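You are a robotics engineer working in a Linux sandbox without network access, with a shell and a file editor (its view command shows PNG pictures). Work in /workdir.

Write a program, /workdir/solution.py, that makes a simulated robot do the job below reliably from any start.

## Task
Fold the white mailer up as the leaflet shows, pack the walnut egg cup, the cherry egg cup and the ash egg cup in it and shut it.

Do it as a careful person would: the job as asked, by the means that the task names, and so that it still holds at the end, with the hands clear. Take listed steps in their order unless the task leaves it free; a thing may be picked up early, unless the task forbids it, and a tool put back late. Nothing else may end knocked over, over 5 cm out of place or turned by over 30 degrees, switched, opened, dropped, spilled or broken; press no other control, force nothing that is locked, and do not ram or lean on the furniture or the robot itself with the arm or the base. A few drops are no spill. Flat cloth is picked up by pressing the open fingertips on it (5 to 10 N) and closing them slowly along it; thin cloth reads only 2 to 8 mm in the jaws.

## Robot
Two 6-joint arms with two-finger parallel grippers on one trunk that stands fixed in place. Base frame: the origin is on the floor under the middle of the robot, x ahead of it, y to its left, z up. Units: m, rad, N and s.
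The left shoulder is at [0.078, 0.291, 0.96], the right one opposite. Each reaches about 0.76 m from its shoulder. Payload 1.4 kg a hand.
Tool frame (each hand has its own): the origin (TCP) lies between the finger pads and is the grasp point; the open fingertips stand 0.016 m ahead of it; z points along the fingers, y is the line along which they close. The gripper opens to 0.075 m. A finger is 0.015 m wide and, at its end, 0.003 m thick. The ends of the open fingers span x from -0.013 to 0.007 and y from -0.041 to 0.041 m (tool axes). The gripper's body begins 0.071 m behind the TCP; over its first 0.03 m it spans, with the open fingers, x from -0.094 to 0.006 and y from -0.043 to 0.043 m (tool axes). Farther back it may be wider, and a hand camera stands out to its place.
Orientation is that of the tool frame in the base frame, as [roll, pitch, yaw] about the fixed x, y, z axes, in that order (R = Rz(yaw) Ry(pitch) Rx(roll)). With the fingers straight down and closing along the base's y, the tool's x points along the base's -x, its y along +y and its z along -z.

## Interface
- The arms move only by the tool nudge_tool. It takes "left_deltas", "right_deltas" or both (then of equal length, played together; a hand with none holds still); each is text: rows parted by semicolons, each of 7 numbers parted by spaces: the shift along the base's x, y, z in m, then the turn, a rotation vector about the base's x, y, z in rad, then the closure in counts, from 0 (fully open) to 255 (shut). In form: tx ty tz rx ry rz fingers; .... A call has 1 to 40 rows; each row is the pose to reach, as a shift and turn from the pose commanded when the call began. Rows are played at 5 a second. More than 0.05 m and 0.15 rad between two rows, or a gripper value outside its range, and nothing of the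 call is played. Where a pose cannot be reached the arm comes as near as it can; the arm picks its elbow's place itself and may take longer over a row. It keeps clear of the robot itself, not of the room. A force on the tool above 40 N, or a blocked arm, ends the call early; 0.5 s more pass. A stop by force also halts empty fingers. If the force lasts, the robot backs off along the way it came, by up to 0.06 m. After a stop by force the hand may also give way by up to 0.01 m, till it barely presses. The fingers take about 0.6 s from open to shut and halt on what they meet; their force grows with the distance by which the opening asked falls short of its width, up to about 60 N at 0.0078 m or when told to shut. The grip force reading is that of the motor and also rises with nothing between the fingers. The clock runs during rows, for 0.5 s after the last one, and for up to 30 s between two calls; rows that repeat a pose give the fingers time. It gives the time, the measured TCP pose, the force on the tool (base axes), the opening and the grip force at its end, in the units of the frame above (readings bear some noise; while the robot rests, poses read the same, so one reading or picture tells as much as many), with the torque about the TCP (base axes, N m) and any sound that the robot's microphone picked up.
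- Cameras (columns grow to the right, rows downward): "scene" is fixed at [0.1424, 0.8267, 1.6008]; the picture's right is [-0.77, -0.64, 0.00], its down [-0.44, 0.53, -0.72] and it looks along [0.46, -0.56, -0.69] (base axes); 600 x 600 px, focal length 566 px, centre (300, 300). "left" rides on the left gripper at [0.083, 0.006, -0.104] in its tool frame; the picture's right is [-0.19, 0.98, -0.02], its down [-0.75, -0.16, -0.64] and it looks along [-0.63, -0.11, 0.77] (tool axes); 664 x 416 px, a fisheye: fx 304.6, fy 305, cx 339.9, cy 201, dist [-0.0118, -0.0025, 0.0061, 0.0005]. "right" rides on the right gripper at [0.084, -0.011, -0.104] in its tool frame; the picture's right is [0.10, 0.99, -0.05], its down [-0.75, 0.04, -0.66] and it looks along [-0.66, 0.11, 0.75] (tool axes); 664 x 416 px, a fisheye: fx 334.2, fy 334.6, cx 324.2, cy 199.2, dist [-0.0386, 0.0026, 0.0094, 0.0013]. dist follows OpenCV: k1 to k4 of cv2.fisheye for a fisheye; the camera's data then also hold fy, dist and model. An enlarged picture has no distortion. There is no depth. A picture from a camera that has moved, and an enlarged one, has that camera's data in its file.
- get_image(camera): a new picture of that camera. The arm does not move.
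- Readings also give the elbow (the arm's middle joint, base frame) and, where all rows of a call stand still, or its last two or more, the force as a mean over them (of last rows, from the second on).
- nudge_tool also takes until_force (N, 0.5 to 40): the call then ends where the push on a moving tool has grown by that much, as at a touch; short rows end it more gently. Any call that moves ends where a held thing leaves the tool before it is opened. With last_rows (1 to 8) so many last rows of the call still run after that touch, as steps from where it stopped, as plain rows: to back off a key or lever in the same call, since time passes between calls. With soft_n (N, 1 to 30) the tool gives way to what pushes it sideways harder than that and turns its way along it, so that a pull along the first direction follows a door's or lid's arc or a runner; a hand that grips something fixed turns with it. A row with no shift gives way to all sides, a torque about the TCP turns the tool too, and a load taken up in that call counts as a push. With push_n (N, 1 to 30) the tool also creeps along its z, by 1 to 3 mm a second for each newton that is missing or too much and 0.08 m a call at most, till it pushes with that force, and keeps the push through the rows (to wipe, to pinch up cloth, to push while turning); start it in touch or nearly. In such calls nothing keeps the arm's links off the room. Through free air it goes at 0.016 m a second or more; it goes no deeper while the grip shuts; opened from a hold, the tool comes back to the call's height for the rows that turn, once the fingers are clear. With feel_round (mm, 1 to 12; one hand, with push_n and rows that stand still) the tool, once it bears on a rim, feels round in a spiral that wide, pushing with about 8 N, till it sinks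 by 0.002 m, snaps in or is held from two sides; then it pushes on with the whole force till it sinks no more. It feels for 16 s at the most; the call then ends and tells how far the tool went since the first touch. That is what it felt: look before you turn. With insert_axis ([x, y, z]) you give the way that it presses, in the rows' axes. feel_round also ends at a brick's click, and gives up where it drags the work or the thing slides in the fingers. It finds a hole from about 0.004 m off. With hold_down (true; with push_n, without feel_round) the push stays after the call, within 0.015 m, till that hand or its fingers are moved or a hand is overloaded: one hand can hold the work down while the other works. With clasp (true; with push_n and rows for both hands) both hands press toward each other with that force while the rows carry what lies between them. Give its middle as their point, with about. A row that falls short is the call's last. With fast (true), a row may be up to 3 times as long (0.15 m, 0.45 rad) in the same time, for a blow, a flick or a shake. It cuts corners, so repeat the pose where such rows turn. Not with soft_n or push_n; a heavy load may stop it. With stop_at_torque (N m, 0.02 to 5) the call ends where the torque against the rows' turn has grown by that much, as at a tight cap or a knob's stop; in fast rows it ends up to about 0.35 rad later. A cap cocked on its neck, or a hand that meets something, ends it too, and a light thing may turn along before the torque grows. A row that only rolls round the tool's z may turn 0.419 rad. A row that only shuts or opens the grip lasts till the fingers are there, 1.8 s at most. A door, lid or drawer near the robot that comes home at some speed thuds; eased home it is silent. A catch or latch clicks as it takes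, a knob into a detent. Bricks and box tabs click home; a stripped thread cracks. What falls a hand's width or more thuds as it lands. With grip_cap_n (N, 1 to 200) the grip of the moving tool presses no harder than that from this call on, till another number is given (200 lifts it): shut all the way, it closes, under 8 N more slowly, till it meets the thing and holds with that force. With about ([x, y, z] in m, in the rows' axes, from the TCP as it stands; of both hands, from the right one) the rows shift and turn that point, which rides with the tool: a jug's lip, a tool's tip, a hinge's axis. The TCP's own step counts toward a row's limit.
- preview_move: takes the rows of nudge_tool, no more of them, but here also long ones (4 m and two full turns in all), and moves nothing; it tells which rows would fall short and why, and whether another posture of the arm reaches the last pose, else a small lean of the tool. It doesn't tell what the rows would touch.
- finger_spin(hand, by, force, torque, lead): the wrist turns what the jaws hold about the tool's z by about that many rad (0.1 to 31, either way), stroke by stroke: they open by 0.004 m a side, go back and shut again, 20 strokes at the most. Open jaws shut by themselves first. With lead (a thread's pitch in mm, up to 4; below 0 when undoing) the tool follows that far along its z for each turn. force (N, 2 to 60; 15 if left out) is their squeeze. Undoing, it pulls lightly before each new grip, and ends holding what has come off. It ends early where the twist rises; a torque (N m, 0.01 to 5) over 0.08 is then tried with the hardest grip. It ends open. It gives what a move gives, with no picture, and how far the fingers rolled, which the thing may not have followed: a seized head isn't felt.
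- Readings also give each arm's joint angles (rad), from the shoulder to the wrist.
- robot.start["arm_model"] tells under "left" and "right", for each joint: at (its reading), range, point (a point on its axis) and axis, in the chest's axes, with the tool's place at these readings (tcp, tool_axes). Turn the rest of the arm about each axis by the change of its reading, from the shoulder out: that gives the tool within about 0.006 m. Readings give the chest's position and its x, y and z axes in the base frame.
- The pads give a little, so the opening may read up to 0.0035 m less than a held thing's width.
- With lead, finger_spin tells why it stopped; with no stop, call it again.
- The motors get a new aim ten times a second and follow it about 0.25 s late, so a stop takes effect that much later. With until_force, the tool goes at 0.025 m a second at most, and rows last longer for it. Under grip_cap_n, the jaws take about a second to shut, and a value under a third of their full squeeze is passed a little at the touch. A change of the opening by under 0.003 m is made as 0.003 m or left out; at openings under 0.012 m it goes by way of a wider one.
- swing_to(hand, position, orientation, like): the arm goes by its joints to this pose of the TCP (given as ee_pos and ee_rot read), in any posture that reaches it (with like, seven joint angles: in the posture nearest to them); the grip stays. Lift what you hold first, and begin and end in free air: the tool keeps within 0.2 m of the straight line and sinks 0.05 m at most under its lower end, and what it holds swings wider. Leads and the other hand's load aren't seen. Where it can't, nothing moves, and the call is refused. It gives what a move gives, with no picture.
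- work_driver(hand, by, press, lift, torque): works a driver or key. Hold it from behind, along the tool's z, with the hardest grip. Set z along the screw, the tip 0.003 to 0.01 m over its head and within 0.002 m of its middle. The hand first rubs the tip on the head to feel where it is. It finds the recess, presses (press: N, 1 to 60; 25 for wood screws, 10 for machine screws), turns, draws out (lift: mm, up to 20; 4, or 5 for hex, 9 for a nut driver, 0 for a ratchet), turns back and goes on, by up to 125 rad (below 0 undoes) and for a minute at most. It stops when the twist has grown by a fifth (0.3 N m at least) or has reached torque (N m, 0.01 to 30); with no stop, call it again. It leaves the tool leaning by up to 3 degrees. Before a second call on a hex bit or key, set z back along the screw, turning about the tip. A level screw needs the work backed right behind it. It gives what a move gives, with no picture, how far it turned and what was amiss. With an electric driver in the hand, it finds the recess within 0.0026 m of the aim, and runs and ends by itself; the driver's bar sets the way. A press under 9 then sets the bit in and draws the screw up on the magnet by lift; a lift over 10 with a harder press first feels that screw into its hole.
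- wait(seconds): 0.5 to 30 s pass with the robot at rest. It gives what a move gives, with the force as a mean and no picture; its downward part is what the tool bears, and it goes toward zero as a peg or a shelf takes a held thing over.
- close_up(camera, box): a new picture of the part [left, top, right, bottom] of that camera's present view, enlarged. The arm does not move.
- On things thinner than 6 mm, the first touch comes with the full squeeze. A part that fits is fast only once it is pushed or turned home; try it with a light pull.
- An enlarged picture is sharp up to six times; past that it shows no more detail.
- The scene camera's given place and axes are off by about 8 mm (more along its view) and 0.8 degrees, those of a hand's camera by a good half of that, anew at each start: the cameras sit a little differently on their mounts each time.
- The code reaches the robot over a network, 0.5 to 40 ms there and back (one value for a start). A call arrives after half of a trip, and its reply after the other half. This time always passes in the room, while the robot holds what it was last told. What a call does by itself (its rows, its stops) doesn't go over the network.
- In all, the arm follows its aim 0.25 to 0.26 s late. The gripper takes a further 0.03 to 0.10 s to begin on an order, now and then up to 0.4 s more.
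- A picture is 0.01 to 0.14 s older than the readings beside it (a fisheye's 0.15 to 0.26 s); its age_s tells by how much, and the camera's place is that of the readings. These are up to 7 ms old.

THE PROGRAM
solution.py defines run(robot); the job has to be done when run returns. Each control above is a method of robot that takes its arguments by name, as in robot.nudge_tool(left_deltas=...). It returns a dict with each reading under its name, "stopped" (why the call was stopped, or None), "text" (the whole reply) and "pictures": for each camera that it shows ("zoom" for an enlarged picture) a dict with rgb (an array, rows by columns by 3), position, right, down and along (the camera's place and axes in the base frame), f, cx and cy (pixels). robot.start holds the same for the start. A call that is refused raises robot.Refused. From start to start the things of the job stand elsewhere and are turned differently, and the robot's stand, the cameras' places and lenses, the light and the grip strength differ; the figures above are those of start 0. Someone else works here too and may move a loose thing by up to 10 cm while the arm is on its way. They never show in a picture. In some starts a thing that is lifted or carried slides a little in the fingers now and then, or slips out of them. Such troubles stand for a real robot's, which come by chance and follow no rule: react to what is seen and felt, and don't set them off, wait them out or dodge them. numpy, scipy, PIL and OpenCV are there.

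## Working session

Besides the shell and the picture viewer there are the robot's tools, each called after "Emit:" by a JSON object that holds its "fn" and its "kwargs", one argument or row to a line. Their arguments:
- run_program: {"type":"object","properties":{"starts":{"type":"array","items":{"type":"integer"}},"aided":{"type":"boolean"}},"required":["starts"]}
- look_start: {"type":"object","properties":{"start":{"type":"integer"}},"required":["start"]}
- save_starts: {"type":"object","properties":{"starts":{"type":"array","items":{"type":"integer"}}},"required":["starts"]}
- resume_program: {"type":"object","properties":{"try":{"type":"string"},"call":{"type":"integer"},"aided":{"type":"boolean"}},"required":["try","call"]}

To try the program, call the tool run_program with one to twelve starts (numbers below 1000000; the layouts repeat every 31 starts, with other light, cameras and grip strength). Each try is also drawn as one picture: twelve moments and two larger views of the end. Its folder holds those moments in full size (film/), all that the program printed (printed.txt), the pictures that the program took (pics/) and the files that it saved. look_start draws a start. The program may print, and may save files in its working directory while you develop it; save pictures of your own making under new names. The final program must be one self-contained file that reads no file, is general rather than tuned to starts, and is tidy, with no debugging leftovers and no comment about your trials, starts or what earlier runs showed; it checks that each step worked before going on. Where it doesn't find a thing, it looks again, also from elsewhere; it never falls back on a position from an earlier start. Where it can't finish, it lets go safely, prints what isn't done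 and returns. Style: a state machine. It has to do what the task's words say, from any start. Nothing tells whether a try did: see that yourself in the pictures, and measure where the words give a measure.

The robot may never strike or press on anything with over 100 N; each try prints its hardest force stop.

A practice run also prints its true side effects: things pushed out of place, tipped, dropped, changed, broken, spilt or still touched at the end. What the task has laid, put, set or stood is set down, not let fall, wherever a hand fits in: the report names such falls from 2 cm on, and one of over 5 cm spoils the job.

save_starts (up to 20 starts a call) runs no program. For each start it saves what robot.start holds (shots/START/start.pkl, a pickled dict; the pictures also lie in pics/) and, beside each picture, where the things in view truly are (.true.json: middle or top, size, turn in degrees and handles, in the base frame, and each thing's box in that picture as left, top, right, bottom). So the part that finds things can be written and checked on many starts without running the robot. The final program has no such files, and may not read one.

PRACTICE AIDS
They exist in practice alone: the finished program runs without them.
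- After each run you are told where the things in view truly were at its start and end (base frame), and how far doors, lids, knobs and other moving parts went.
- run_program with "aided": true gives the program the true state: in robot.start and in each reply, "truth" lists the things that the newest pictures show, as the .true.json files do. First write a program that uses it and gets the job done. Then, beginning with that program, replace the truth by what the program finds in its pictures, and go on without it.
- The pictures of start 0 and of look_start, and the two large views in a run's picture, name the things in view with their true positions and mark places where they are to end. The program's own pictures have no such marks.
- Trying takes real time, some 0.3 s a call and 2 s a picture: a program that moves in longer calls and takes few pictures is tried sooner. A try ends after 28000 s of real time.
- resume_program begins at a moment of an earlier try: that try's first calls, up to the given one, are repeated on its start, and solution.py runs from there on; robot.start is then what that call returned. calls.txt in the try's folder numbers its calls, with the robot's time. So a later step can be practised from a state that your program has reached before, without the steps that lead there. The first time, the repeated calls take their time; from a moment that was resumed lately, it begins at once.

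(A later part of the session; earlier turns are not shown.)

Emit:
{"fn": "run_program", "kwargs": {
  "starts": [93,94,95,96,97,98,99,100,101,105,106,107],
  "aided": true
}}

```text
start 93: the program ran to its end; ended at 1403 s after 442 calls; force stops 0; side effects: none; picture: runs/082_start93/film.png
truly, at the start (base frame, m): white mailer middle [0.493, 0.183, 0.739], turned -94.0 degrees; walnut egg cup middle [0.516, -0.233, 0.76], turned 70.0 degrees; white mailer inside top [0.497, 0.183, 0.74], turned -94.0 degrees; cherry egg cup middle [0.426, -0.111, 0.76], turned -13.0 degrees; ash egg cup middle [0.579, -0.117, 0.76], turned -13.0 degrees; white mailer front wall middle [0.408, 0.19, 0.739], turned to 0.0 degrees (shut 90.0, open 0.0); white mailer right front ear middle [0.4, 0.076, 0.739], turned to -0.0 degrees (shut 90.0, open 0.0); white mailer right outer wall middle [0.484, 0.066, 0.739], turned to 0.0 degrees (shut 90.0, open 0.0); white mailer left front ear middle [0.417, 0.303, 0.739], turned to -0.0 degrees (shut 90.0, open 0.0); white mailer right wall top middle [0.482, 0.037, 0.739], turned to 0.0 degrees (shut 90.0, open 0.0); white mailer right inner wall middle [0.48, 0.008, 0.739], turned to 0.0 degrees (shut 90.0, open 0.0); white mailer left outer wall middle [0.501, 0.301, 0.739], turned to 0.0 degrees (shut 90.0, open 0.0); white mailer back wall middle [0.578, 0.177, 0.739], turned to -0.0 degrees (shut 90.0, open 0.0); white mailer right back ear middle [0.568, 0.063, 0.739], turned to 0.0 degrees (shut 90.0, open 0.0); white mailer left wall top middle [0.504, 0.33, 0.739], turned to 0.0 degrees (shut 90.0, open 0.0); white mailer left inner wall middle [0.506, 0.359, 0.739], turned to 0.0 degrees (shut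 90.0, open 0.0)
truly, at the end (base frame, m): white mailer middle [0.498, 0.01, 0.739], turned -60.0 degrees; walnut egg cup middle [0.466, 0.047, 0.762], turned 149.0 degrees; cherry egg cup middle [0.516, -0.039, 0.762], turned 77.0 degrees; ash egg cup middle [0.505, 0.016, 0.762], turned -8.0 degrees
truly, parts that move: white mailer front wall turns from 90 (shut) to 0 (open) degrees: 0 at the start, 0 to 151.9 on the way, 89.1 at the end; white mailer right front ear turns from 90 (shut) to 0 (open) degrees: -0 at the start, -37 to 149.3 on the way, 89.5 at the end; white mailer right outer wall turns from 90 (shut) to 0 (open) degrees: 0 at the start, 0 to 90.5 on the way, 89.5 at the end; white mailer left front ear turns from 90 (shut) to 0 (open) degrees: -0 at the start, -37 to 156.3 on the way, 89.5 at the end; white mailer right wall top turns from 90 (shut) to 0 (open) degrees: 0 at the start, 0 to 103.4 on the way, 88.2 at the end; white mailer right inner wall turns from 90 (shut) to 0 (open) degrees: 0 at the start, 0 to 95.5 on the way, 91.1 at the end; white mailer left outer wall turns from 90 (shut) to 0 (open) degrees: 0 at the start, 0 to 90.5 on the way, 89.5 at the end; white mailer back wall turns from 90 (shut) to 0 (open) degrees: -0 at the start, -4 to 91.8 on the way, 91.4 at the end

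start 94: the program ran to its end; ended at 1393 s after 434 calls; force stops 0; side effects: none; picture: runs/082_start94/film.png
truly, at the start (base frame, m): white mailer middle [0.458, 0.217, 0.738], turned -82.0 degrees; walnut egg cup middle [0.382, 0.006, 0.76], turned -131.0 degrees; white mailer inside top [0.462, 0.218, 0.739], turned -82.0 degrees; cherry egg cup middle [0.588, 0.013, 0.76], turned -72.0 degrees; ash egg cup middle [0.42, -0.103, 0.76], turned -130.0 degrees; white mailer front wall middle [0.374, 0.205, 0.738], turned to 0.0 degrees (shut 90.0, open 0.0); white mailer left front ear middle [0.359, 0.318, 0.738], turned to -0.0 degrees (shut 90.0, open 0.0); white mailer right front ear middle [0.391, 0.092, 0.738], turned to -0.0 degrees (shut 90.0, open 0.0); white mailer left outer wall middle [0.442, 0.334, 0.738], turned to 0.0 degrees (shut 90.0, open 0.0); white mailer left wall top middle [0.438, 0.363, 0.738], turned to 0.0 degrees (shut 90.0, open 0.0); white mailer right outer wall middle [0.475, 0.1, 0.738], turned to 0.0 degrees (shut 90.0, open 0.0); white mailer left inner wall middle [0.434, 0.391, 0.738], turned to 0.0 degrees (shut 90.0, open 0.0); white mailer right wall top middle [0.479, 0.071, 0.738], turned to 0.0 degrees (shut 90.0, open 0.0); white mailer back wall middle [0.543, 0.229, 0.738], turned to -0.0 degrees (shut 90.0, open 0.0); white mailer left back ear middle [0.525, 0.342, 0.738], turned to 0.0 degrees (shut 90.0, open 0.0); white mailer right inner wall middle [0.483, 0.043, 0.738], turned to 0.0 degrees (shut 90.0, open 0.0)
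truly, at the end (base frame, m): 
truly, parts that move: white mailer front wall turns from 90 (shut) to 0 (open) degrees: 0 at the start, 0 to 146.3 on the way, 89.1 at the end; white mailer left front ear turns from 90 (shut) to 0 (open) degrees: -0 at the start, -20.4 to 157.7 on the way, 89.5 at the end; white mailer right front ear turns from 90 (shut) to 0 (open) degrees: -0 at the start, -20.4 to 151.4 on the way, 89.5 at the end; white mailer left outer wall turns from 90 (shut) to 0 (open) degrees: 0 at the start, 0 to 90.5 on the way, 89.5 at the end; white mailer left wall top turns from 90 (shut) to 0 (open) degrees: 0 at the start, -0.1 to 103 on the way, 88.3 at the end; white mailer right outer wall turns from 90 (shut) to 0 (open) degrees: 0 at the start, 0 to 90.5 on the way, 89.5 at the end; white mailer left inner wall turns from 90 (shut) to 0 (open) degrees: 0 at the start, 0 to 107.2 on the way, 90.9 at the end; white mailer right wall top turns from 90 (shut) to 0 (open) degrees: 0 at the start, -0.1 to 100.2 on the way, 88 at the end

start 95: the program ran to its end; ended at 1343 s after 420 calls; force stops 0; side effects: none; picture: runs/082_start95/film.png
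truly, at the start (base frame, m): white mailer middle [0.482, 0.305, 0.734], turned -92.0 degrees; walnut egg cup middle [0.523, -0.072, 0.754], turned 33.0 degrees; white mailer inside top [0.486, 0.305, 0.735], turned -92.0 degrees; cherry egg cup middle [0.566, 0.049, 0.754], turned -73.0 degrees; ash egg cup middle [0.473, 0.02, 0.754], turned -178.0 degrees; white mailer front wall middle [0.397, 0.308, 0.734], turned to 0.0 degrees (shut 90.0, open 0.0); white mailer right front ear middle [0.394, 0.194, 0.734], turned to -0.0 degrees (shut 90.0, open 0.0); white mailer right outer wall middle [0.478, 0.187, 0.734], turned to -0.0 degrees (shut 90.0, open 0.0); white mailer left front ear middle [0.401, 0.422, 0.734], turned to -0.0 degrees (shut 90.0, open 0.0); white mailer right wall top middle [0.477, 0.158, 0.734], turned to 0.0 degrees (shut 90.0, open 0.0); white mailer right inner wall middle [0.476, 0.129, 0.734], turned to 0.0 degrees (shut 90.0, open 0.0); white mailer left outer wall middle [0.485, 0.423, 0.734], turned to -0.0 degrees (shut 90.0, open 0.0); white mailer back wall middle [0.567, 0.302, 0.734], turned to -0.0 degrees (shut 90.0, open 0.0); white mailer right back ear middle [0.562, 0.188, 0.734], turned to 0.0 degrees (shut 90.0, open 0.0); white mailer left wall top middle [0.486, 0.452, 0.734], turned to 0.0 degrees (shut 90.0, open 0.0); white mailer left inner wall middle [0.487, 0.481, 0.734], turned to 0.0 degrees (shut 90.0, open 0.0)
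truly, at the end (base frame, m): 
truly, parts that move: white mailer front wall turns from 90 (shut) to 0 (open) degrees: 0 at the start, 0 to 147.5 on the way, 89.1 at the end; white mailer right front ear turns from 90 (shut) to 0 (open) degrees: -0 at the start, -24 to 151 on the way, 89.5 at the end; white mailer right outer wall turns from 90 (shut) to 0 (open) degrees: -0 at the start, -0 to 90.5 on the way, 89.5 at the end; white mailer left front ear turns from 90 (shut) to 0 (open) degrees: -0 at the start, -24 to 151.2 on the way, 89.5 at the end; white mailer right wall top turns from 90 (shut) to 0 (open) degrees: 0 at the start, -0.1 to 101.1 on the way, 88.4 at the end; white mailer right inner wall turns from 90 (shut) to 0 (open) degrees: 0 at the start, 0 to 100.9 on the way, 90.8 at the end; white mailer left outer wall turns from 90 (shut) to 0 (open) degrees: -0 at the start, -0 to 90.5 on the way, 89.5 at the end; white mailer back wall turns from 90 (shut) to 0 (open) degrees: -0 at the start, -0 to 91.8 on the way, 91.4 at the end

start 96: the program ran to its end; ended at 1402 s after 429 calls; force stops 0; side effects: none; picture: runs/082_start96/film.png
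truly, at the start (base frame, m): white mailer middle [0.397, 0.156, 0.747], turned -75.0 degrees; walnut egg cup middle [0.571, -0.083, 0.766], turned 124.0 degrees; white mailer inside top [0.401, 0.157, 0.748], turned -75.0 degrees; cherry egg cup middle [0.485, -0.192, 0.766], turned -112.0 degrees; ash egg cup middle [0.455, -0.127, 0.766], turned -109.0 degrees; white mailer front wall middle [0.315, 0.135, 0.747], turned to 0.0 degrees (shut 90.0, open 0.0); white mailer left front ear middle [0.287, 0.246, 0.747], turned to -0.0 degrees (shut 90.0, open 0.0); white mailer right front ear middle [0.345, 0.025, 0.747], turned to -0.0 degrees (shut 90.0, open 0.0); white mailer left outer wall middle [0.368, 0.271, 0.747], turned to 0.0 degrees (shut 90.0, open 0.0); white mailer right outer wall middle [0.427, 0.042, 0.747], turned to 0.0 degrees (shut 90.0, open 0.0); white mailer left wall top middle [0.36, 0.299, 0.747], turned to 0.0 degrees (shut 90.0, open 0.0); white mailer right wall top middle [0.435, 0.014, 0.747], turned to 0.0 degrees (shut 90.0, open 0.0); white mailer back wall middle [0.48, 0.178, 0.747], turned to -0.0 degrees (shut 90.0, open 0.0); white mailer left inner wall middle [0.353, 0.327, 0.747], turned to 0.0 degrees (shut 90.0, open 0.0); white mailer right inner wall middle [0.442, -0.014, 0.747], turned to 0.0 degrees (shut 90.0, open 0.0); white mailer left back ear middle [0.45, 0.288, 0.747], turned to 0.0 degrees (shut 90.0, open 0.0)
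truly, at the end (base frame, m): white mailer middle [0.459, -0.005, 0.747], turned -64.0 degrees; walnut egg cup middle [0.473, -0.047, 0.768], turned -133.0 degrees; ash egg cup middle [0.433, 0.034, 0.768], turned -153.0 degrees
truly, parts that move: white mailer front wall turns from 90 (shut) to 0 (open) degrees: 0 at the start, 0 to 149.9 on the way, 89.1 at the end; white mailer left front ear turns from 90 (shut) to 0 (open) degrees: -0 at the start, -27.7 to 156.5 on the way, 89.5 at the end; white mailer right front ear turns from 90 (shut) to 0 (open) degrees: -0 at the start, -27.7 to 157.1 on the way, 89.5 at the end; white mailer left outer wall turns from 90 (shut) to 0 (open) degrees: 0 at the start, 0 to 90.5 on the way, 89.5 at the end; white mailer right outer wall turns from 90 (shut) to 0 (open) degrees: 0 at the start, 0 to 90.5 on the way, 89.5 at the end; white mailer left wall top turns from 90 (shut) to 0 (open) degrees: 0 at the start, 0 to 103 on the way, 86.8 at the end; white mailer right wall top turns from 90 (shut) to 0 (open) degrees: 0 at the start, 0 to 100.5 on the way, 87.5 at the end; white mailer back wall turns from 90 (shut) to 0 (open) degrees: -0 at the start, -0 to 91.8 on the way, 91.3 at the end

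start 97: the program ran to its end; ended at 1324 s after 416 calls; force stops 0; side effects: none; picture: runs/082_start97/film.png
truly, at the start (base frame, m): white mailer middle [0.479, 0.199, 0.744], turned -91.0 degrees; walnut egg cup middle [0.527, -0.274, 0.764], turned 81.0 degrees; white mailer inside top [0.483, 0.199, 0.745], turned -91.0 degrees; cherry egg cup middle [0.428, -0.192, 0.764], turned 154.0 degrees; ash egg cup middle [0.517, -0.15, 0.764], turned -175.0 degrees; white mailer front wall middle [0.394, 0.202, 0.744], turned to 0.0 degrees (shut 90.0, open 0.0); white mailer right front ear middle [0.392, 0.087, 0.744], turned to -0.0 degrees (shut 90.0, open 0.0); white mailer left front ear middle [0.398, 0.316, 0.744], turned to -0.0 degrees (shut 90.0, open 0.0); white mailer right outer wall middle [0.476, 0.081, 0.744], turned to -0.0 degrees (shut 90.0, open 0.0); white mailer right wall top middle [0.475, 0.052, 0.744], turned to 0.0 degrees (shut 90.0, open 0.0); white mailer right inner wall middle [0.475, 0.023, 0.744], turned to 0.0 degrees (shut 90.0, open 0.0); white mailer left outer wall middle [0.482, 0.317, 0.744], turned to -0.0 degrees (shut 90.0, open 0.0); white mailer left wall top middle [0.483, 0.347, 0.744], turned to 0.0 degrees (shut 90.0, open 0.0); white mailer back wall middle [0.565, 0.197, 0.744], turned to -0.0 degrees (shut 90.0, open 0.0); white mailer right back ear middle [0.56, 0.083, 0.744], turned to 0.0 degrees (shut 90.0, open 0.0); white mailer left inner wall middle [0.484, 0.375, 0.744], turned to 0.0 degrees (shut 90.0, open 0.0)
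truly, at the end (base frame, m): 
truly, parts that move: white mailer front wall turns from 90 (shut) to 0 (open) degrees: 0 at the start, 0 to 145.6 on the way, 89.1 at the end; white mailer right front ear turns from 90 (shut) to 0 (open) degrees: -0 at the start, -18.2 to 151.7 on the way, 89.5 at the end; white mailer left front ear turns from 90 (shut) to 0 (open) degrees: -0 at the start, -18.2 to 157 on the way, 89.5 at the end; white mailer right outer wall turns from 90 (shut) to 0 (open) degrees: -0 at the start, -0 to 90.5 on the way, 89.5 at the end; white mailer right wall top turns from 90 (shut) to 0 (open) degrees: 0 at the start, 0 to 100.4 on the way, 87.8 at the end; white mailer right inner wall turns from 90 (shut) to 0 (open) degrees: 0 at the start, 0 to 104.4 on the way, 91.4 at the end; white mailer left outer wall turns from 90 (shut) to 0 (open) degrees: -0 at the start, -0 to 90.5 on the way, 89.5 at the end; white mailer left wall top turns from 90 (shut) to 0 (open) degrees: 0 at the start, 0 to 102.8 on the way, 87 at the end

start 98: the program ran to its end; ended at 1434 s after 453 calls; force stops 0; side effects: none; picture: runs/082_start98/film.png
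truly, at the start (base frame, m): white mailer middle [0.377, 0.233, 0.75], turned -61.0 degrees; walnut egg cup middle [0.339, -0.002, 0.77], turned 143.0 degrees; white mailer inside top [0.381, 0.235, 0.751], turned -61.0 degrees; cherry egg cup middle [0.433, -0.08, 0.77], turned 57.0 degrees; ash egg cup middle [0.352, -0.087, 0.77], turned 108.0 degrees; white mailer front wall middle [0.303, 0.192, 0.75], turned to 0.0 degrees (shut 90.0, open 0.0); white mailer left front ear middle [0.248, 0.292, 0.75], turned to -0.0 degrees (shut 90.0, open 0.0); white mailer left outer wall middle [0.32, 0.336, 0.75], turned to -0.0 degrees (shut 90.0, open 0.0); white mailer right front ear middle [0.359, 0.092, 0.75], turned to -0.0 degrees (shut 90.0, open 0.0); white mailer back wall middle [0.452, 0.274, 0.75], turned to -0.0 degrees (shut 90.0, open 0.0); white mailer right outer wall middle [0.434, 0.13, 0.75], turned to -0.0 degrees (shut 90.0, open 0.0); white mailer left wall top middle [0.306, 0.362, 0.75], turned to 0.0 degrees (shut 90.0, open 0.0); white mailer right wall top middle [0.449, 0.104, 0.75], turned to 0.0 degrees (shut 90.0, open 0.0); white mailer left back ear middle [0.395, 0.373, 0.75], turned to 0.0 degrees (shut 90.0, open 0.0); white mailer left inner wall middle [0.292, 0.387, 0.75], turned to 0.0 degrees (shut 90.0, open 0.0); white mailer right back ear middle [0.506, 0.174, 0.75], turned to 0.0 degrees (shut 90.0, open 0.0)
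truly, at the end (base frame, m): white mailer middle [0.421, -0.002, 0.75], turned -62.0 degrees; walnut egg cup middle [0.438, -0.05, 0.772], turned -112.0 degrees; cherry egg cup middle [0.395, 0.036, 0.772], turned 13.0 degrees; ash egg cup middle [0.434, 0.002, 0.772], turned 77.0 degrees
truly, parts that move: white mailer front wall turns from 90 (shut) to 0 (open) degrees: 0 at the start, 0 to 149.7 on the way, 89.1 at the end; white mailer left front ear turns from 90 (shut) to 0 (open) degrees: -0 at the start, -27.7 to 154.2 on the way, 89.5 at the end; white mailer left outer wall turns from 90 (shut) to 0 (open) degrees: -0 at the start, -0 to 90.5 on the way, 89.5 at the end; white mailer right front ear turns from 90 (shut) to 0 (open) degrees: -0 at the start, -27.7 to 154.1 on the way, 89.5 at the end; white mailer back wall turns from 90 (shut) to 0 (open) degrees: -0 at the start, -0.4 to 91.8 on the way, 91.4 at the end; white mailer right outer wall turns from 90 (shut) to 0 (open) degrees: -0 at the start, -0 to 90.5 on the way, 89.5 at the end; white mailer left wall top turns from 90 (shut) to 0 (open) degrees: 0 at the start, -0.1 to 103.2 on the way, 88.4 at the end; white mailer right wall top turns from 90 (shut) to 0 (open) degrees: 0 at the start, -0.1 to 102.2 on the way, 88.6 at the end

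start 99: the program ran to its end; ended at 1376 s after 444 calls; force stops 0; side effects: none; picture: runs/082_start99/film.png
truly, at the start (base frame, m): white mailer middle [0.419, 0.201, 0.733], turned -73.0 degrees; walnut egg cup middle [0.352, -0.091, 0.754], turned -35.0 degrees; white mailer inside top [0.423, 0.202, 0.734], turned -73.0 degrees; cherry egg cup middle [0.502, -0.1, 0.754], turned -165.0 degrees; ash egg cup middle [0.396, -0.042, 0.754], turned -10.0 degrees; white mailer front wall middle [0.338, 0.176, 0.733], turned to 0.0 degrees (shut 90.0, open 0.0); white mailer right front ear middle [0.372, 0.067, 0.733], turned to -0.0 degrees (shut 90.0, open 0.0); white mailer left front ear middle [0.305, 0.286, 0.733], turned to -0.0 degrees (shut 90.0, open 0.0); white mailer right outer wall middle [0.453, 0.088, 0.733], turned to 0.0 degrees (shut 90.0, open 0.0); white mailer left outer wall middle [0.385, 0.314, 0.733], turned to 0.0 degrees (shut 90.0, open 0.0); white mailer right wall top middle [0.462, 0.06, 0.733], turned to 0.0 degrees (shut 90.0, open 0.0); white mailer left wall top middle [0.376, 0.342, 0.733], turned to 0.0 degrees (shut 90.0, open 0.0); white mailer right inner wall middle [0.47, 0.032, 0.733], turned to 0.0 degrees (shut 90.0, open 0.0); white mailer back wall middle [0.501, 0.226, 0.733], turned to -0.0 degrees (shut 90.0, open 0.0); white mailer left inner wall middle [0.368, 0.369, 0.733], turned to 0.0 degrees (shut 90.0, open 0.0); white mailer right back ear middle [0.533, 0.116, 0.733], turned to 0.0 degrees (shut 90.0, open 0.0)
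truly, at the end (base frame, m): 
truly, parts that move: white mailer front wall turns from 90 (shut) to 0 (open) degrees: 0 at the start, 0 to 149.6 on the way, 89.1 at the end; white mailer right front ear turns from 90 (shut) to 0 (open) degrees: -0 at the start, -27.7 to 146.4 on the way, 89.5 at the end; white mailer left front ear turns from 90 (shut) to 0 (open) degrees: -0 at the start, -27.7 to 154.5 on the way, 89.5 at the end; white mailer right outer wall turns from 90 (shut) to 0 (open) degrees: 0 at the start, 0 to 90.5 on the way, 89.5 at the end; white mailer left outer wall turns from 90 (shut) to 0 (open) degrees: 0 at the start, 0 to 90.5 on the way, 89.5 at the end; white mailer right wall top turns from 90 (shut) to 0 (open) degrees: 0 at the start, -0.1 to 103.4 on the way, 86.8 at the end; white mailer left wall top turns from 90 (shut) to 0 (open) degrees: 0 at the start, -0.1 to 103 on the way, 86.9 at the end; white mailer right inner wall turns from 90 (shut) to 0 (open) degrees: 0 at the start, 0 to 97.4 on the way, 92.5 at the end

start 100: the program ran to its end; ended at 1392 s after 457 calls; force stops 0; side effects: none; picture: runs/082_start100/film.png
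truly, at the start (base frame, m): white mailer middle [0.395, 0.164, 0.749], turned -96.0 degrees; walnut egg cup middle [0.434, -0.081, 0.77], turned -41.0 degrees; white mailer inside top [0.399, 0.163, 0.75], turned -96.0 degrees; cherry egg cup middle [0.482, -0.319, 0.77], turned 6.0 degrees; ash egg cup middle [0.45, -0.255, 0.77], turned 99.0 degrees; white mailer right front ear middle [0.299, 0.059, 0.749], turned to -0.0 degrees (shut 90.0, open 0.0); white mailer front wall middle [0.31, 0.172, 0.749], turned to 0.0 degrees (shut 90.0, open 0.0); white mailer right outer wall middle [0.382, 0.046, 0.749], turned to 0.0 degrees (shut 90.0, open 0.0); white mailer right wall top middle [0.379, 0.017, 0.749], turned to 0.0 degrees (shut 90.0, open 0.0); white mailer right inner wall middle [0.376, -0.012, 0.749], turned to 0.0 degrees (shut 90.0, open 0.0); white mailer right back ear middle [0.466, 0.041, 0.749], turned to 0.0 degrees (shut 90.0, open 0.0); white mailer back wall middle [0.48, 0.155, 0.749], turned to -0.0 degrees (shut 90.0, open 0.0); white mailer left front ear middle [0.323, 0.286, 0.749], turned to -0.0 degrees (shut 90.0, open 0.0); white mailer left outer wall middle [0.407, 0.281, 0.749], turned to 0.0 degrees (shut 90.0, open 0.0); white mailer left wall top middle [0.41, 0.31, 0.749], turned to 0.0 degrees (shut 90.0, open 0.0); white mailer left back ear middle [0.49, 0.268, 0.749], turned to 0.0 degrees (shut 90.0, open 0.0)
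truly, at the end (base frame, m): white mailer middle [0.425, -0.003, 0.749], turned -63.0 degrees; mailer leaflet middle [0.626, 0.558, 0.88], turned -85.0 degrees
truly, parts that move: white mailer right front ear turns from 90 (shut) to 0 (open) degrees: -0 at the start, -27.7 to 151.9 on the way, 89.5 at the end; white mailer front wall turns from 90 (shut) to 0 (open) degrees: 0 at the start, 0 to 149.7 on the way, 89.1 at the end; white mailer right outer wall turns from 90 (shut) to 0 (open) degrees: 0 at the start, 0 to 90.5 on the way, 89.5 at the end; white mailer right wall top turns from 90 (shut) to 0 (open) degrees: 0 at the start, -0.1 to 103.2 on the way, 88.2 at the end; white mailer right inner wall turns from 90 (shut) to 0 (open) degrees: 0 at the start, 0 to 105.7 on the way, 91 at the end; white mailer right back ear turns from 90 (shut) to 0 (open) degrees: 0 at the start, -2.5 to 157 on the way, 89.5 at the end; white mailer back wall turns from 90 (shut) to 0 (open) degrees: -0 at the start, -0.2 to 91.8 on the way, 91.4 at the end; white mailer left front ear turns from 90 (shut) to 0 (open) degrees: -0 at the start, -27.7 to 156.3 on the way, 89.5 at the end

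start 101: the program ran to its end; ended at 1371 s after 434 calls; force stops 0; side effects: none; picture: runs/082_start101/film.png
truly, at the start (base frame, m): white mailer middle [0.437, 0.277, 0.736], turned -80.0 degrees; walnut egg cup middle [0.537, -0.179, 0.755], turned -176.0 degrees; white mailer inside top [0.441, 0.278, 0.737], turned -80.0 degrees; cherry egg cup middle [0.594, -0.099, 0.755], turned -92.0 degrees; ash egg cup middle [0.485, 0.005, 0.755], turned 149.0 degrees; white mailer front wall middle [0.353, 0.263, 0.736], turned to 0.0 degrees (shut 90.0, open 0.0); white mailer right front ear middle [0.373, 0.15, 0.736], turned to -0.0 degrees (shut 90.0, open 0.0); white mailer right outer wall middle [0.457, 0.161, 0.736], turned to 0.0 degrees (shut 90.0, open 0.0); white mailer right wall top middle [0.462, 0.132, 0.736], turned to 0.0 degrees (shut 90.0, open 0.0); white mailer left front ear middle [0.335, 0.375, 0.736], turned to -0.0 degrees (shut 90.0, open 0.0); white mailer right inner wall middle [0.466, 0.103, 0.736], turned to 0.0 degrees (shut 90.0, open 0.0); white mailer left outer wall middle [0.417, 0.393, 0.736], turned to 0.0 degrees (shut 90.0, open 0.0); white mailer back wall middle [0.521, 0.291, 0.736], turned to -0.0 degrees (shut 90.0, open 0.0); white mailer right back ear middle [0.539, 0.178, 0.736], turned to 0.0 degrees (shut 90.0, open 0.0); white mailer left wall top middle [0.412, 0.422, 0.736], turned to 0.0 degrees (shut 90.0, open 0.0); white mailer left inner wall middle [0.408, 0.451, 0.736], turned to 0.0 degrees (shut 90.0, open 0.0)
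truly, at the end (base frame, m): white mailer middle [0.482, -0.008, 0.736], turned -63.0 degrees; walnut egg cup middle [0.455, 0.035, 0.757], turned -89.0 degrees; white mailer inside top [0.485, -0.006, 0.737], turned -63.0 degrees; cherry egg cup middle [0.493, -0.002, 0.757], turned -105.0 degrees; ash egg cup middle [0.498, -0.053, 0.757], turned -125.0 degrees
truly, parts that move: white mailer front wall turns from 90 (shut) to 0 (open) degrees: 0 at the start, 0 to 148.4 on the way, 89.1 at the end; white mailer right front ear turns from 90 (shut) to 0 (open) degrees: -0 at the start, -26.4 to 151.5 on the way, 89.5 at the end; white mailer right outer wall turns from 90 (shut) to 0 (open) degrees: 0 at the start, 0 to 90.5 on the way, 89.5 at the end; white mailer right wall top turns from 90 (shut) to 0 (open) degrees: 0 at the start, -0.1 to 103.2 on the way, 88.2 at the end; white mailer left front ear turns from 90 (shut) to 0 (open) degrees: -0 at the start, -26.4 to 155.6 on the way, 89.5 at the end; white mailer right inner wall turns from 90 (shut) to 0 (open) degrees: 0 at the start, 0 to 107.2 on the way, 91.1 at the end; white mailer left outer wall turns from 90 (shut) to 0 (open) degrees: 0 at the start, 0 to 90.5 on the way, 89.5 at the end; white mailer back wall turns from 90 (shut) to 0 (open) degrees: -0 at the start, -0.4 to 91.8 on the way, 91.3 at the end

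start 105: the program ran to its end; ended at 1318 s after 411 calls; force stops 0; side effects: none; picture: runs/082_start105/film.png
truly, at the start (base frame, m): white mailer middle [0.441, 0.21, 0.731], turned -93.0 degrees; walnut egg cup middle [0.607, 0.022, 0.75], turned 84.0 degrees; white mailer inside top [0.445, 0.21, 0.732], turned -93.0 degrees; cherry egg cup middle [0.579, -0.083, 0.75], turned 55.0 degrees; ash egg cup middle [0.526, -0.112, 0.75], turned 124.0 degrees; white mailer right front ear middle [0.351, 0.101, 0.731], turned to -0.0 degrees (shut 90.0, open 0.0); white mailer front wall middle [0.356, 0.215, 0.731], turned to 0.0 degrees (shut 90.0, open 0.0); white mailer right inner wall middle [0.431, 0.034, 0.731], turned to 0.0 degrees (shut 90.0, open 0.0); white mailer right outer wall middle [0.434, 0.092, 0.731], turned to 0.0 degrees (shut 90.0, open 0.0); white mailer right wall top middle [0.433, 0.063, 0.731], turned to 0.0 degrees (shut 90.0, open 0.0); white mailer left front ear middle [0.363, 0.329, 0.731], turned to -0.0 degrees (shut 90.0, open 0.0); white mailer left outer wall middle [0.447, 0.328, 0.731], turned to 0.0 degrees (shut 90.0, open 0.0); white mailer right back ear middle [0.518, 0.092, 0.731], turned to 0.0 degrees (shut 90.0, open 0.0); white mailer back wall middle [0.526, 0.205, 0.731], turned to -0.0 degrees (shut 90.0, open 0.0); white mailer left wall top middle [0.449, 0.357, 0.731], turned to 0.0 degrees (shut 90.0, open 0.0); white mailer left inner wall middle [0.45, 0.386, 0.731], turned to 0.0 degrees (shut 90.0, open 0.0)
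truly, at the end (base frame, m): 
truly, parts that move: white mailer right front ear turns from 90 (shut) to 0 (open) degrees: -0 at the start, -26.5 to 154.3 on the way, 89.5 at the end; white mailer front wall turns from 90 (shut) to 0 (open) degrees: 0 at the start, 0 to 148.4 on the way, 89.1 at the end; white mailer right inner wall turns from 90 (shut) to 0 (open) degrees: 0 at the start, 0 to 97.5 on the way, 92 at the end; white mailer right outer wall turns from 90 (shut) to 0 (open) degrees: 0 at the start, 0 to 90.5 on the way, 89.5 at the end; white mailer right wall top turns from 90 (shut) to 0 (open) degrees: 0 at the start, 0 to 103.1 on the way, 87.2 at the end; white mailer left front ear turns from 90 (shut) to 0 (open) degrees: -0 at the start, -26.5 to 158 on the way, 89.5 at the end; white mailer left outer wall turns from 90 (shut) to 0 (open) degrees: 0 at the start, 0 to 90.5 on the way, 89.5 at the end; white mailer right back ear turns from 90 (shut) to 0 (open) degrees: 0 at the start, -2.1 to 158.9 on the way, 89.5 at the end

start 106: the program ran to its end; ended at 2634 s after 826 calls; force stops 1, the hardest at 40 N; side effects: none; picture: runs/082_start106/film.png
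truly, at the start (base frame, m): white mailer middle [0.41, 0.018, 0.746], turned -72.0 degrees; walnut egg cup middle [0.436, -0.306, 0.768], turned -77.0 degrees; white mailer inside top [0.414, 0.019, 0.747], turned -72.0 degrees; cherry egg cup middle [0.31, -0.228, 0.768], turned -109.0 degrees; ash egg cup middle [0.39, -0.217, 0.768], turned -77.0 degrees; white mailer left front ear middle [0.295, 0.101, 0.746], turned to -0.0 degrees (shut 90.0, open 0.0); white mailer front wall middle [0.329, -0.008, 0.746], turned to 0.0 degrees (shut 90.0, open 0.0); white mailer left outer wall middle [0.374, 0.13, 0.746], turned to 0.0 degrees (shut 90.0, open 0.0); white mailer left wall top middle [0.365, 0.158, 0.746], turned to 0.0 degrees (shut 90.0, open 0.0); white mailer left inner wall middle [0.356, 0.186, 0.746], turned to 0.0 degrees (shut 90.0, open 0.0); white mailer right front ear middle [0.365, -0.116, 0.746], turned to -0.0 degrees (shut 90.0, open 0.0); white mailer right inner wall middle [0.464, -0.15, 0.746], turned to 0.0 degrees (shut 90.0, open 0.0); white mailer right wall top middle [0.455, -0.122, 0.746], turned to 0.0 degrees (shut 90.0, open 0.0); white mailer left back ear middle [0.455, 0.152, 0.746], turned to 0.0 degrees (shut 90.0, open 0.0); white mailer right outer wall middle [0.446, -0.094, 0.746], turned to 0.0 degrees (shut 90.0, open 0.0); white mailer back wall middle [0.491, 0.044, 0.746], turned to -0.0 degrees (shut 90.0, open 0.0)
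truly, at the end (base frame, m): white mailer middle [0.379, 0.018, 0.746], turned -56.0 degrees; walnut egg cup middle [0.353, 0.055, 0.769], turned -148.0 degrees; white mailer inside top [0.382, 0.021, 0.747], turned -56.0 degrees; cherry egg cup middle [0.378, 0.019, 0.77], turned -57.0 degrees; ash egg cup middle [0.389, -0.024, 0.77], turned -70.0 degrees
truly, parts that move: white mailer left front ear turns from 90 (shut) to 0 (open) degrees: -0 at the start, -73.5 to 148.5 on the way, 89.5 at the end; white mailer front wall turns from 90 (shut) to 0 (open) degrees: 0 at the start, 0 to 161.5 on the way, 89.4 at the end; white mailer left outer wall turns from 90 (shut) to 0 (open) degrees: 0 at the start, 0 to 90.5 on the way, 89.5 at the end; white mailer left wall top turns from 90 (shut) to 0 (open) degrees: 0 at the start, 0 to 102.9 on the way, 88.4 at the end; white mailer left inner wall turns from 90 (shut) to 0 (open) degrees: 0 at the start, 0 to 100.1 on the way, 91.3 at the end; white mailer right front ear turns from 90 (shut) to 0 (open) degrees: -0 at the start, -73.5 to 154.7 on the way, 89.5 at the end; white mailer right inner wall turns from 90 (shut) to 0 (open) degrees: 0 at the start, 0 to 105.8 on the way, 90.8 at the end; white mailer right wall top turns from 90 (shut) to 0 (open) degrees: 0 at the start, 0 to 100.5 on the way, 88.4 at the end

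start 107: the program ran to its end; ended at 1467 s after 468 calls; force stops 0; side effects: none; picture: runs/082_start107/film.png
truly, at the start (base frame, m): white mailer middle [0.503, 0.092, 0.746], turned 23.0 degrees; walnut egg cup middle [0.414, -0.221, 0.767], turned -2.0 degrees; white mailer inside top [0.501, 0.096, 0.747], turned 23.0 degrees; cherry egg cup middle [0.324, -0.208, 0.767], turned 126.0 degrees; ash egg cup middle [0.535, -0.13, 0.767], turned -59.0 degrees; white mailer left back ear middle [0.365, 0.124, 0.746], turned to 0.0 degrees (shut 90.0, open 0.0); white mailer left inner wall middle [0.341, 0.022, 0.746], turned to 0.0 degrees (shut 90.0, open 0.0); white mailer left wall top middle [0.367, 0.034, 0.746], turned to 0.0 degrees (shut 90.0, open 0.0); white mailer left outer wall middle [0.394, 0.045, 0.746], turned to -0.0 degrees (shut 90.0, open 0.0); white mailer left lid wing middle [0.341, 0.21, 0.746], turned to 0.0 degrees (shut 90.0, open 0.0); white mailer left front ear middle [0.431, -0.03, 0.746], turned to -0.0 degrees (shut 90.0, open 0.0); white mailer back wall middle [0.469, 0.171, 0.746], turned to -0.0 degrees (shut 90.0, open 0.0); white mailer lid middle [0.436, 0.248, 0.746], turned to -0.0 degrees (shut 90.0, open 0.0); white mailer front wall middle [0.536, 0.014, 0.746], turned to 0.0 degrees (shut 90.0, open 0.0); white mailer tuck flap middle [0.404, 0.323, 0.746], turned to -0.0 degrees (shut 90.0, open 0.0); white mailer right back ear middle [0.575, 0.214, 0.746], turned to 0.0 degrees (shut 90.0, open 0.0)
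truly, at the end (base frame, m): 
truly, parts that move: white mailer left back ear turns from 90 (shut) to 0 (open) degrees: 0 at the start, -4.5 to 156.7 on the way, 89.5 at the end; white mailer left inner wall turns from 90 (shut) to 0 (open) degrees: 0 at the start, 0 to 107.4 on the way, 90.5 at the end; white mailer left wall top turns from 90 (shut) to 0 (open) degrees: 0 at the start, 0 to 102.6 on the way, 88.8 at the end; white mailer left outer wall turns from 90 (shut) to 0 (open) degrees: -0 at the start, -0 to 90.5 on the way, 89.5 at the end; white mailer left lid wing turns from 90 (shut) to 0 (open) degrees: 0 at the start, -1.2 to 161 on the way, 94 at the end; white mailer left front ear turns from 90 (shut) to 0 (open) degrees: -0 at the start, -72.4 to 147.6 on the way, 89.5 at the end; white mailer back wall turns from 90 (shut) to 0 (open) degrees: -0 at the start, -0.4 to 91.8 on the way, 91.4 at the end; white mailer lid turns from 90 (shut) to 0 (open) degrees: -0 at the start, -51 to 90.7 on the way, 90.7 at the end
```

```bash
cd /workdir; for d in runs/082_start*; do echo "== $d: $(grep -a 'PRINT\|Error' $d/out.txt | cut -c7-80 | tr '\n' ';')"; grep -a "look" $d/out.txt | tail -1 | cut -c1-170; done
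```

```text
== runs/082_start100: The mailer is folded, packed and shut.;
[456] look l 0.89x525 0.1s box=[425  -3 749],-63,0 est=[418.9  -2.6 749. ],-63.2  front=89/90 lid=91/95 tuck=89/90 lw=94/90 rw=89/90
== runs/082_start101: clear_cups: no egg cup is in the jaws;The mailer is folded, packed and shut.;
[433] look l 0.90x660 0.1s box=[482  -8 736],-63,0 est=[482.8  -0.8 733.3],-62.4  front=89/90 back=91/90 lid=91/95 tuck=89/90 lw=94/90 rw=?/90
== runs/082_start105: The mailer is folded, packed and shut.;
[410] look l 0.91x553 0.1s box=[474  -6 731],-63,0 est=[473.5   1.  731.8],-62.1  lid=91/95 tuck=89/90 lw=93/90 rw=95/90
== runs/082_start106: fold_front: the right hand was stopped;pack: an egg cup isn't where it should be;shut: the lid doesn't follow the jaws;fold_tuck: the mailer has moved;pack: an egg cup is out of reach;pack: an egg cup isn't where it should be;pack: an egg cup isn't where it should be;pack: not all egg cups were found;pack: not all egg cups were found;pack: not all egg cups were found;pack: not all egg cups were found;pack: not all egg cups were found;pack: not all egg cups were found;pack: not all egg cups were found;pack: not all egg cups were found;pack: not all egg cups were found;Not done: pack, shut, check lid, leave;
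[798] look r 0.83x579 0.2s box=[379  18 746],-56,0 est=[375.9  22.6 748.7],-55.4 
== runs/082_start107: The mailer is folded, packed and shut.;
[467] look l 0.91x436 0.1s box=[424   2 746],-62,0 est=[413.3   0.2 748.3],-62.2  front=89/90 back=91/90 lid=91/90 tuck=89/90 lw=94/90 rw=?/90
== runs/082_start93: fold_back: no card is in the right jaws;fold_wings: the right arm can't reach;The mailer is folded, packed and shut.;
[441] look l 0.93x536 0.1s box=[498  10 739],-60,0 est=[494.6  -2.  737. ],-61.3  front=89/90 back=91/90 lid=91/90 tuck=89/90 lw=95/90 rw=?/90
== runs/082_start94: The mailer is folded, packed and shut.;
[432] look l 0.91x713 0.1s box=[460   2 738],-62,0 est=[460.3  -1.1 738.6],-63.2  front=89/90 lid=91/93 tuck=89/90 lw=92/90 rw=?/90
== runs/082_start95: The mailer is folded, packed and shut.;
[419] look l 0.89x664 0.1s box=[474 -10 734],-63,0 est=[469.9  -3.8 733.6],-62.6  front=89/90 back=91/90 lid=91/95 tuck=89/90 lw=95/90 rw=?/90
== runs/082_start96: The mailer is folded, packed and shut.;
[427] look l 0.90x501 0.1s box=[459  -5 747],-64,0 est=[459.   -9.7 747.9],-64.3  front=89/90 lid=91/96 tuck=89/90 lw=97/90 rw=96/90
== runs/082_start97: The mailer is folded, packed and shut.;
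[415] look l 0.80x628 0.6s box=[437   5 744],-62,0 est=[428.6  -1.4 744.7],-62.3  front=89/90 back=91/90 lid=91/89 tuck=89/90 lw=96/90 rw=?/90
== runs/082_start98: pack: an egg cup isn't where it should be;The mailer is folded, packed and shut.;
[452] look l 0.89x492 0.1s box=[421  -2 750],-62,0 est=[419.6  -2.1 751.1],-62.0  front=89/90 back=91/90 lid=91/90 tuck=89/90 lw=96/90 rw=?/90
== runs/082_start99: The mailer is folded, packed and shut.;
[443] look l 0.93x487 0.1s box=[427   4 733],-62,0 est=[427.3   2.6 731.6],-63.1  front=89/90 back=91/90 lid=91/90 tuck=89/90 lw=96/90 rw=?/90
```

```bash
cd /workdir && d=runs/082_start106; awk '/MARK fold_front/{p=1} /MARK fold_back/{p=0} p' $d/out.txt | cut -c1-190; echo ......; awk '/MARK pack/{p=1} p' $d/out.txt | cut -c1-190 | head -90
```

```text
=== MARK fold_front t=0 real=141 call 59
  best_place 11 (366,65,-94) 0s
  drag_plans 5 (409,21,-72)->(366,65,-94) [((0, 248), 42), ((112, -72), 30)] 1s
[62] look l 0.98x120 0.1s box=[410  18 746],-72,0 est=[412.6  23.2 745.6],-71.8 
[64] look r 0.97x420 0.1s box=[410  18 746],-72,0 est=[408.5  23.1 746.3],-71.6 
[71] look r 0.98x450 0.1s box=[370  69 746],-96,0 est=[369.8  70.4 746.6],-95.7 
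[73] look l 0.98x411 0.1s box=[370  69 746],-96,0 est=[369.5  72.2 746.5],-95.5 
[76] look r 0.97x274 0.1s box=[370  69 746],-96,0 est=[367.3  74.1 746.5],-95.6 
   !! 77 stopped in row 16 (left hand): the force on the tool passed its limit at 40 N (the readings are from after the stop); the commanded pose is now the measured one
PRINT fold_front: the right hand was stopped
[80] look s 0.96x410 0.6s box=[371  69 746],-96,0 est=[369.3  71.5 746.5],-95.5 
[87] look r 0.95x370 0.2s box=[371  69 746],-96,0 est=[367.2  73.  746.4],-95.5 
  search_cups [[312, -401], [399, -399], [481, -402]] true [ 326 -342  768] [ 308 -401  768] [ 483 -395  768] edge 273,-4.5 0s
-- fold_front 87
[89] look l 0.98x415 0.1s box=[371  69 746],-96,0 est=[368.3  70.9 746.4],-95.8 
[92] look r 0.97x266 0.1s box=[371  69 746],-96,0 est=[367.9  73.1 746.3],-95.6 
[97] look r 0.95x404 1.0s box=[371  69 746],-96,0 est=[367.9  71.4 746.1],-95.7  front=51/52
-- fold_front 97
[100] look l 0.96x395 0.1s box=[371  69 746],-96,0 est=[369.5  71.2 746.1],-95.7 
[103] look r 0.93x260 0.2s box=[371  69 746],-96,0 est=[367.5  72.3 746.2],-95.6 
[110] look r 0.87x383 1.0s box=[371  69 746],-96,0 est=[367.2  71.7 746.1],-95.5  front=97/96 lfe=-42/-41 rfe=?/-41
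-- fold_front 110
......
=== MARK pack t=0 real=1659 call 365
  best_place 9 (398,0,-62) 0s
[370] look r 0.72x395 0.9s box=[404  36 746],-90,0 est=[403.1  38.  746.1],-89.9  lid=-29/-30 rw=96/100
  carry right (398,0,-62) 22s
[375] look r 0.87x529 0.1s box=[400  -3 746],-63,0 est=[397.2  -0.6 746. ],-62.9  tuck=62/59 lw=95/98 rw=96/98
  search_cups [[312, -401], [399, -399], [481, -402]] true [ 326 -342  768] [ 308 -401  768] [ 483 -395  768] edge 273,-4.5 0s
   cups 377 [0.3]
PRINT pack: an egg cup isn't where it should be
[378] look s 0.86x716 0.1s box=[400  -3 746],-63,0 est=[396.4  -0.2 746. ],-62.5 
[381] look r 0.79x637 0.4s box=[400  -3 746],-63,0 est=[395.8   0.  746. ],-62.5  tuck=62/61 rw=96/96
[383] look r 0.81x693 0.2s box=[400  -3 746],-63,0 est=[397.4  -0.4 746. ],-62.7  lw=95/95
   cups 385 [0.85, 0.44, 0.43, 0.36]
  search_cups [[312, -401], [481, -402], [324, -340]] true [ 326 -342  768] [ 308 -401  768] [ 483 -395  768] edge 273,-4.5 4s
-- pack 385
  search_cups [[312, -401], [481, -402], [324, -340]] true [ 326 -342  768] [ 308 -401  768] [ 483 -395  768] edge 273,-4.5 0s
   cups 387 [0.84, 0.16]
[395] look r 0.78x350 0.5s box=[400  -3 746],-63,0 est=[397.2  -0.8 746. ],-62.1  rw=?/100
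   cups 398 [0.8, 0.21, 0.18]
  move_cup -> [[481, -402], [-53, -9]] true [363  46 770] [ 308 -401  768] [ 483 -395  768] 28s
-- pack 398
  search_cups [[312, -401], [481, -402]] true [363  46 770] [ 308 -401  768] [ 483 -395  768] edge 273,-4.5 0s
   cups 402 [0.67]
[410] look r 0.81x327 0.8s box=[400  -3 746],-63,0 est=[398.1  -0.7 746. ],-62.6  lid=-29/-28 rw=96/99
   cups 413 [0.74, 0.3]
  move_cup -> [[481, -402], [-53, -9], [-1, 11]] true [363  46 770] [403   7 770] [ 483 -395  768] 34s
-- pack 413
  search_cups [[481, -402]] true [363  46 770] [403   7 770] [ 483 -395  768] edge 273,-4.5 0s
   cups 417 [0.67, 0.41, 0.24]
[425] look r 0.79x328 0.2s box=[400  -3 746],-63,0 est=[397.6   0.3 746. ],-63.0  rw=96/96
   cups 428 [0.76, 0.34]
  move_cup -> [[-53, -9], [-1, 11], [52, -5]] true [365  45 770] [405   7 770] [425 -59 770] 26s
-- pack 428
  search_cups [] true [365  45 770] [405   7 770] [425 -59 770] edge 273,-4.5 0s
[430] look r 0.81x620 0.4s box=[402  -3 746],-62,0 est=[397.9  -0.1 746.1],-62.0  rw=96/98
[432] look r 0.86x695 0.1s box=[402  -3 746],-62,0 est=[400.1  -0.3 746.2],-61.0  tuck=?/58 lw=?/93~3
=== MARK shut t=0 real=1800 call 432
[435] look r 0.77x495 1.0s box=[402  -3 746],-62,0 est=[397.1  -1.3 746.3],-61.8 
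[439] look l 0.85x358 0.1s box=[404  -3 747],-63,0 est=[400.4   0.1 746.6],-62.6  tuck=61/60 lw=95/95
   astray 3 o=34
   astray 7 o=34
   astray 33 o=35
PRINT shut: the lid doesn't follow the jaws
[452] look l 0.85x649 1.3s box=[401   0 746],-63,0 est=[400.9   2.2 746.7],-62.7  lid=22/23 tuck=78/78 rw=91/92
=== MARK fold_tuck t=0 real=1913 call 452
[458] look l 0.77x665 1.7s box=[429  21 748],-72,1 est=[419.6  26.4 747.6],-70.9  back=91/90 lid=49/49
PRINT fold_tuck: the mailer has moved
[459] look s 0.86x388 0.1s box=[429  21 748],-72,1 est=[424.8  19.9 748.1],-71.9 
   !! 460 stopped in row 13 (left hand): the held thing left the tool; the commanded pose is now the measured one
[465] look r 0.68x596 1.5s box=[431 107 746],-72,0 est=[425.2 111.5 748.2],-71.8  lid=25/48
[467] look r 0.77x726 1.6s box=[431 107 746],-72,0 est=[426.2 113.6 748.3],-71.6  lid=25/27 lw=94/91
[469] look r 0.81x735 2.0s box=[431 107 746],-72,0 est=[426.9 112.8 748.3],-71.5  lw=94/88
  search_cups [] true [390 156 770] [427 128 770] [435  67 770] edge 273,-4.5 0s
-- fold_tuck 469
[475] look l 0.83x600 0.8s box=[431 107 746],-72,0 est=[429.7 110.4 748.5],-72.0  lid=25/28 lw=94/90 rw=91/90
[478] look r 0.81x474 0.2s box=[432 107 746],-72,0 est=[428.3 112.5 748.5],-72.3  lid=24/24 lw=95/90
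[485] look r 0.81x554 1.5s box=[432 107 746],-72,0 est=[429.7 112.1 748.5],-72.0  back=89/90 lid=?/-30 tuck=?/62 lw=95/90~2
[487] look r 0.81x418 0.8s box=[432 107 746],-72,0 est=[429.2 112.5 748.5],-72.7  tuck=?/65
-- fold_tuck 487
=== MARK pack t=0 real=2018 call 487
  best_place 9 (398,0,-62) 0s
[494] look r 0.82x371 0.2s box=[432 107 746],-72,0 est=[427.6 110.  748.7],-72.7  lid=-30/-30
  carry right (398,0,-62) 23s
[499] look r 0.86x567 0.1s box=[400  -1 746],-63,0 est=[396.    2.5 748.6],-62.4  tuck=63/60 lw=95/90 rw=91/92
   cups 501 [0.8, 0.72, 0.71, 0.35]
  search_cups [[344, 45]] true [349  41 770] [390  20 770] [409 -39 770] edge 273,-4.5 3s
PRINT pack: an egg cup is out of reach
[502] look s 0.87x690 0.1s box=[400  -1 746],-63,0 est=[396.3   2.1 748.6],-62.3  tuck=63/62 lw=95/93
[505] look r 0.87x635 0.1s box=[400  -1 746],-63,0 est=[395.3   5.5 748.6],-62.4  lw=95/96
   cups 507 [0.46, 0.42, 0.32, 0.27]
   cups 509 [0.81, 0.31, 0.26, 0.26]
  search_cups [[348, 45]] true [349  41 770] [390  20 770] [409 -39 770] edge 273,-4.5 6s
-- pack 509
  search_cups [[348, 45]] true [349  41 770] [390  20 770] [409 -39 770] edge 273,-4.5 0s
   cups 512 [0.72, 0.19, 0.18, 0.16]
[518] look r 0.83x314 0.2s box=[389   5 746],-58,0 est=[389.2   6.9 748.6],-57.6  front=89/90 lid=-28/-29 lw=95/94
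   cups 521 [0.59, 0.25]
  move_cup -> [[361, 61], [38, -10], [-23, -1]] true [358  57 804]tilt42 [382  22 770] [401 -35 770] 34s
-- pack 521
  search_cups [[361, 61]] true [358  57 804]tilt42 [382  22 770] [401 -35 770] edge 273,-4.5 0s
   cups 526 [0.6]
[533] look l 0.76x376 1.0s box=[389   5 746],-58,0 est=[386.5   8.6 748.7],-57.4 
   cups 536 [0.43]
PRINT pack: an egg cup isn't where it should be
[537] look s 0.88x690 0.1s box=[389   5 746],-58,0 est=[385.7   7.9 748.7],-57.3 
[541] look r 0.89x642 0.1s box=[389   5 746],-58,0 est=[385.6   9.5 748.9],-57.8 
   cups 543 [0.58, 0.48, 0.42, 0.38]
  search_cups [[339, 58]] true [350  49 768]tilt84 [387  11 770] [401 -34 770] edge 273,-4.5 5s
-- pack 543
  search_cups [[339, 58]] true [350  49 768]tilt84 [387  11 770] [401 -34 770] edge 273,-4.5 0s
   cups 546 [0.55]
```

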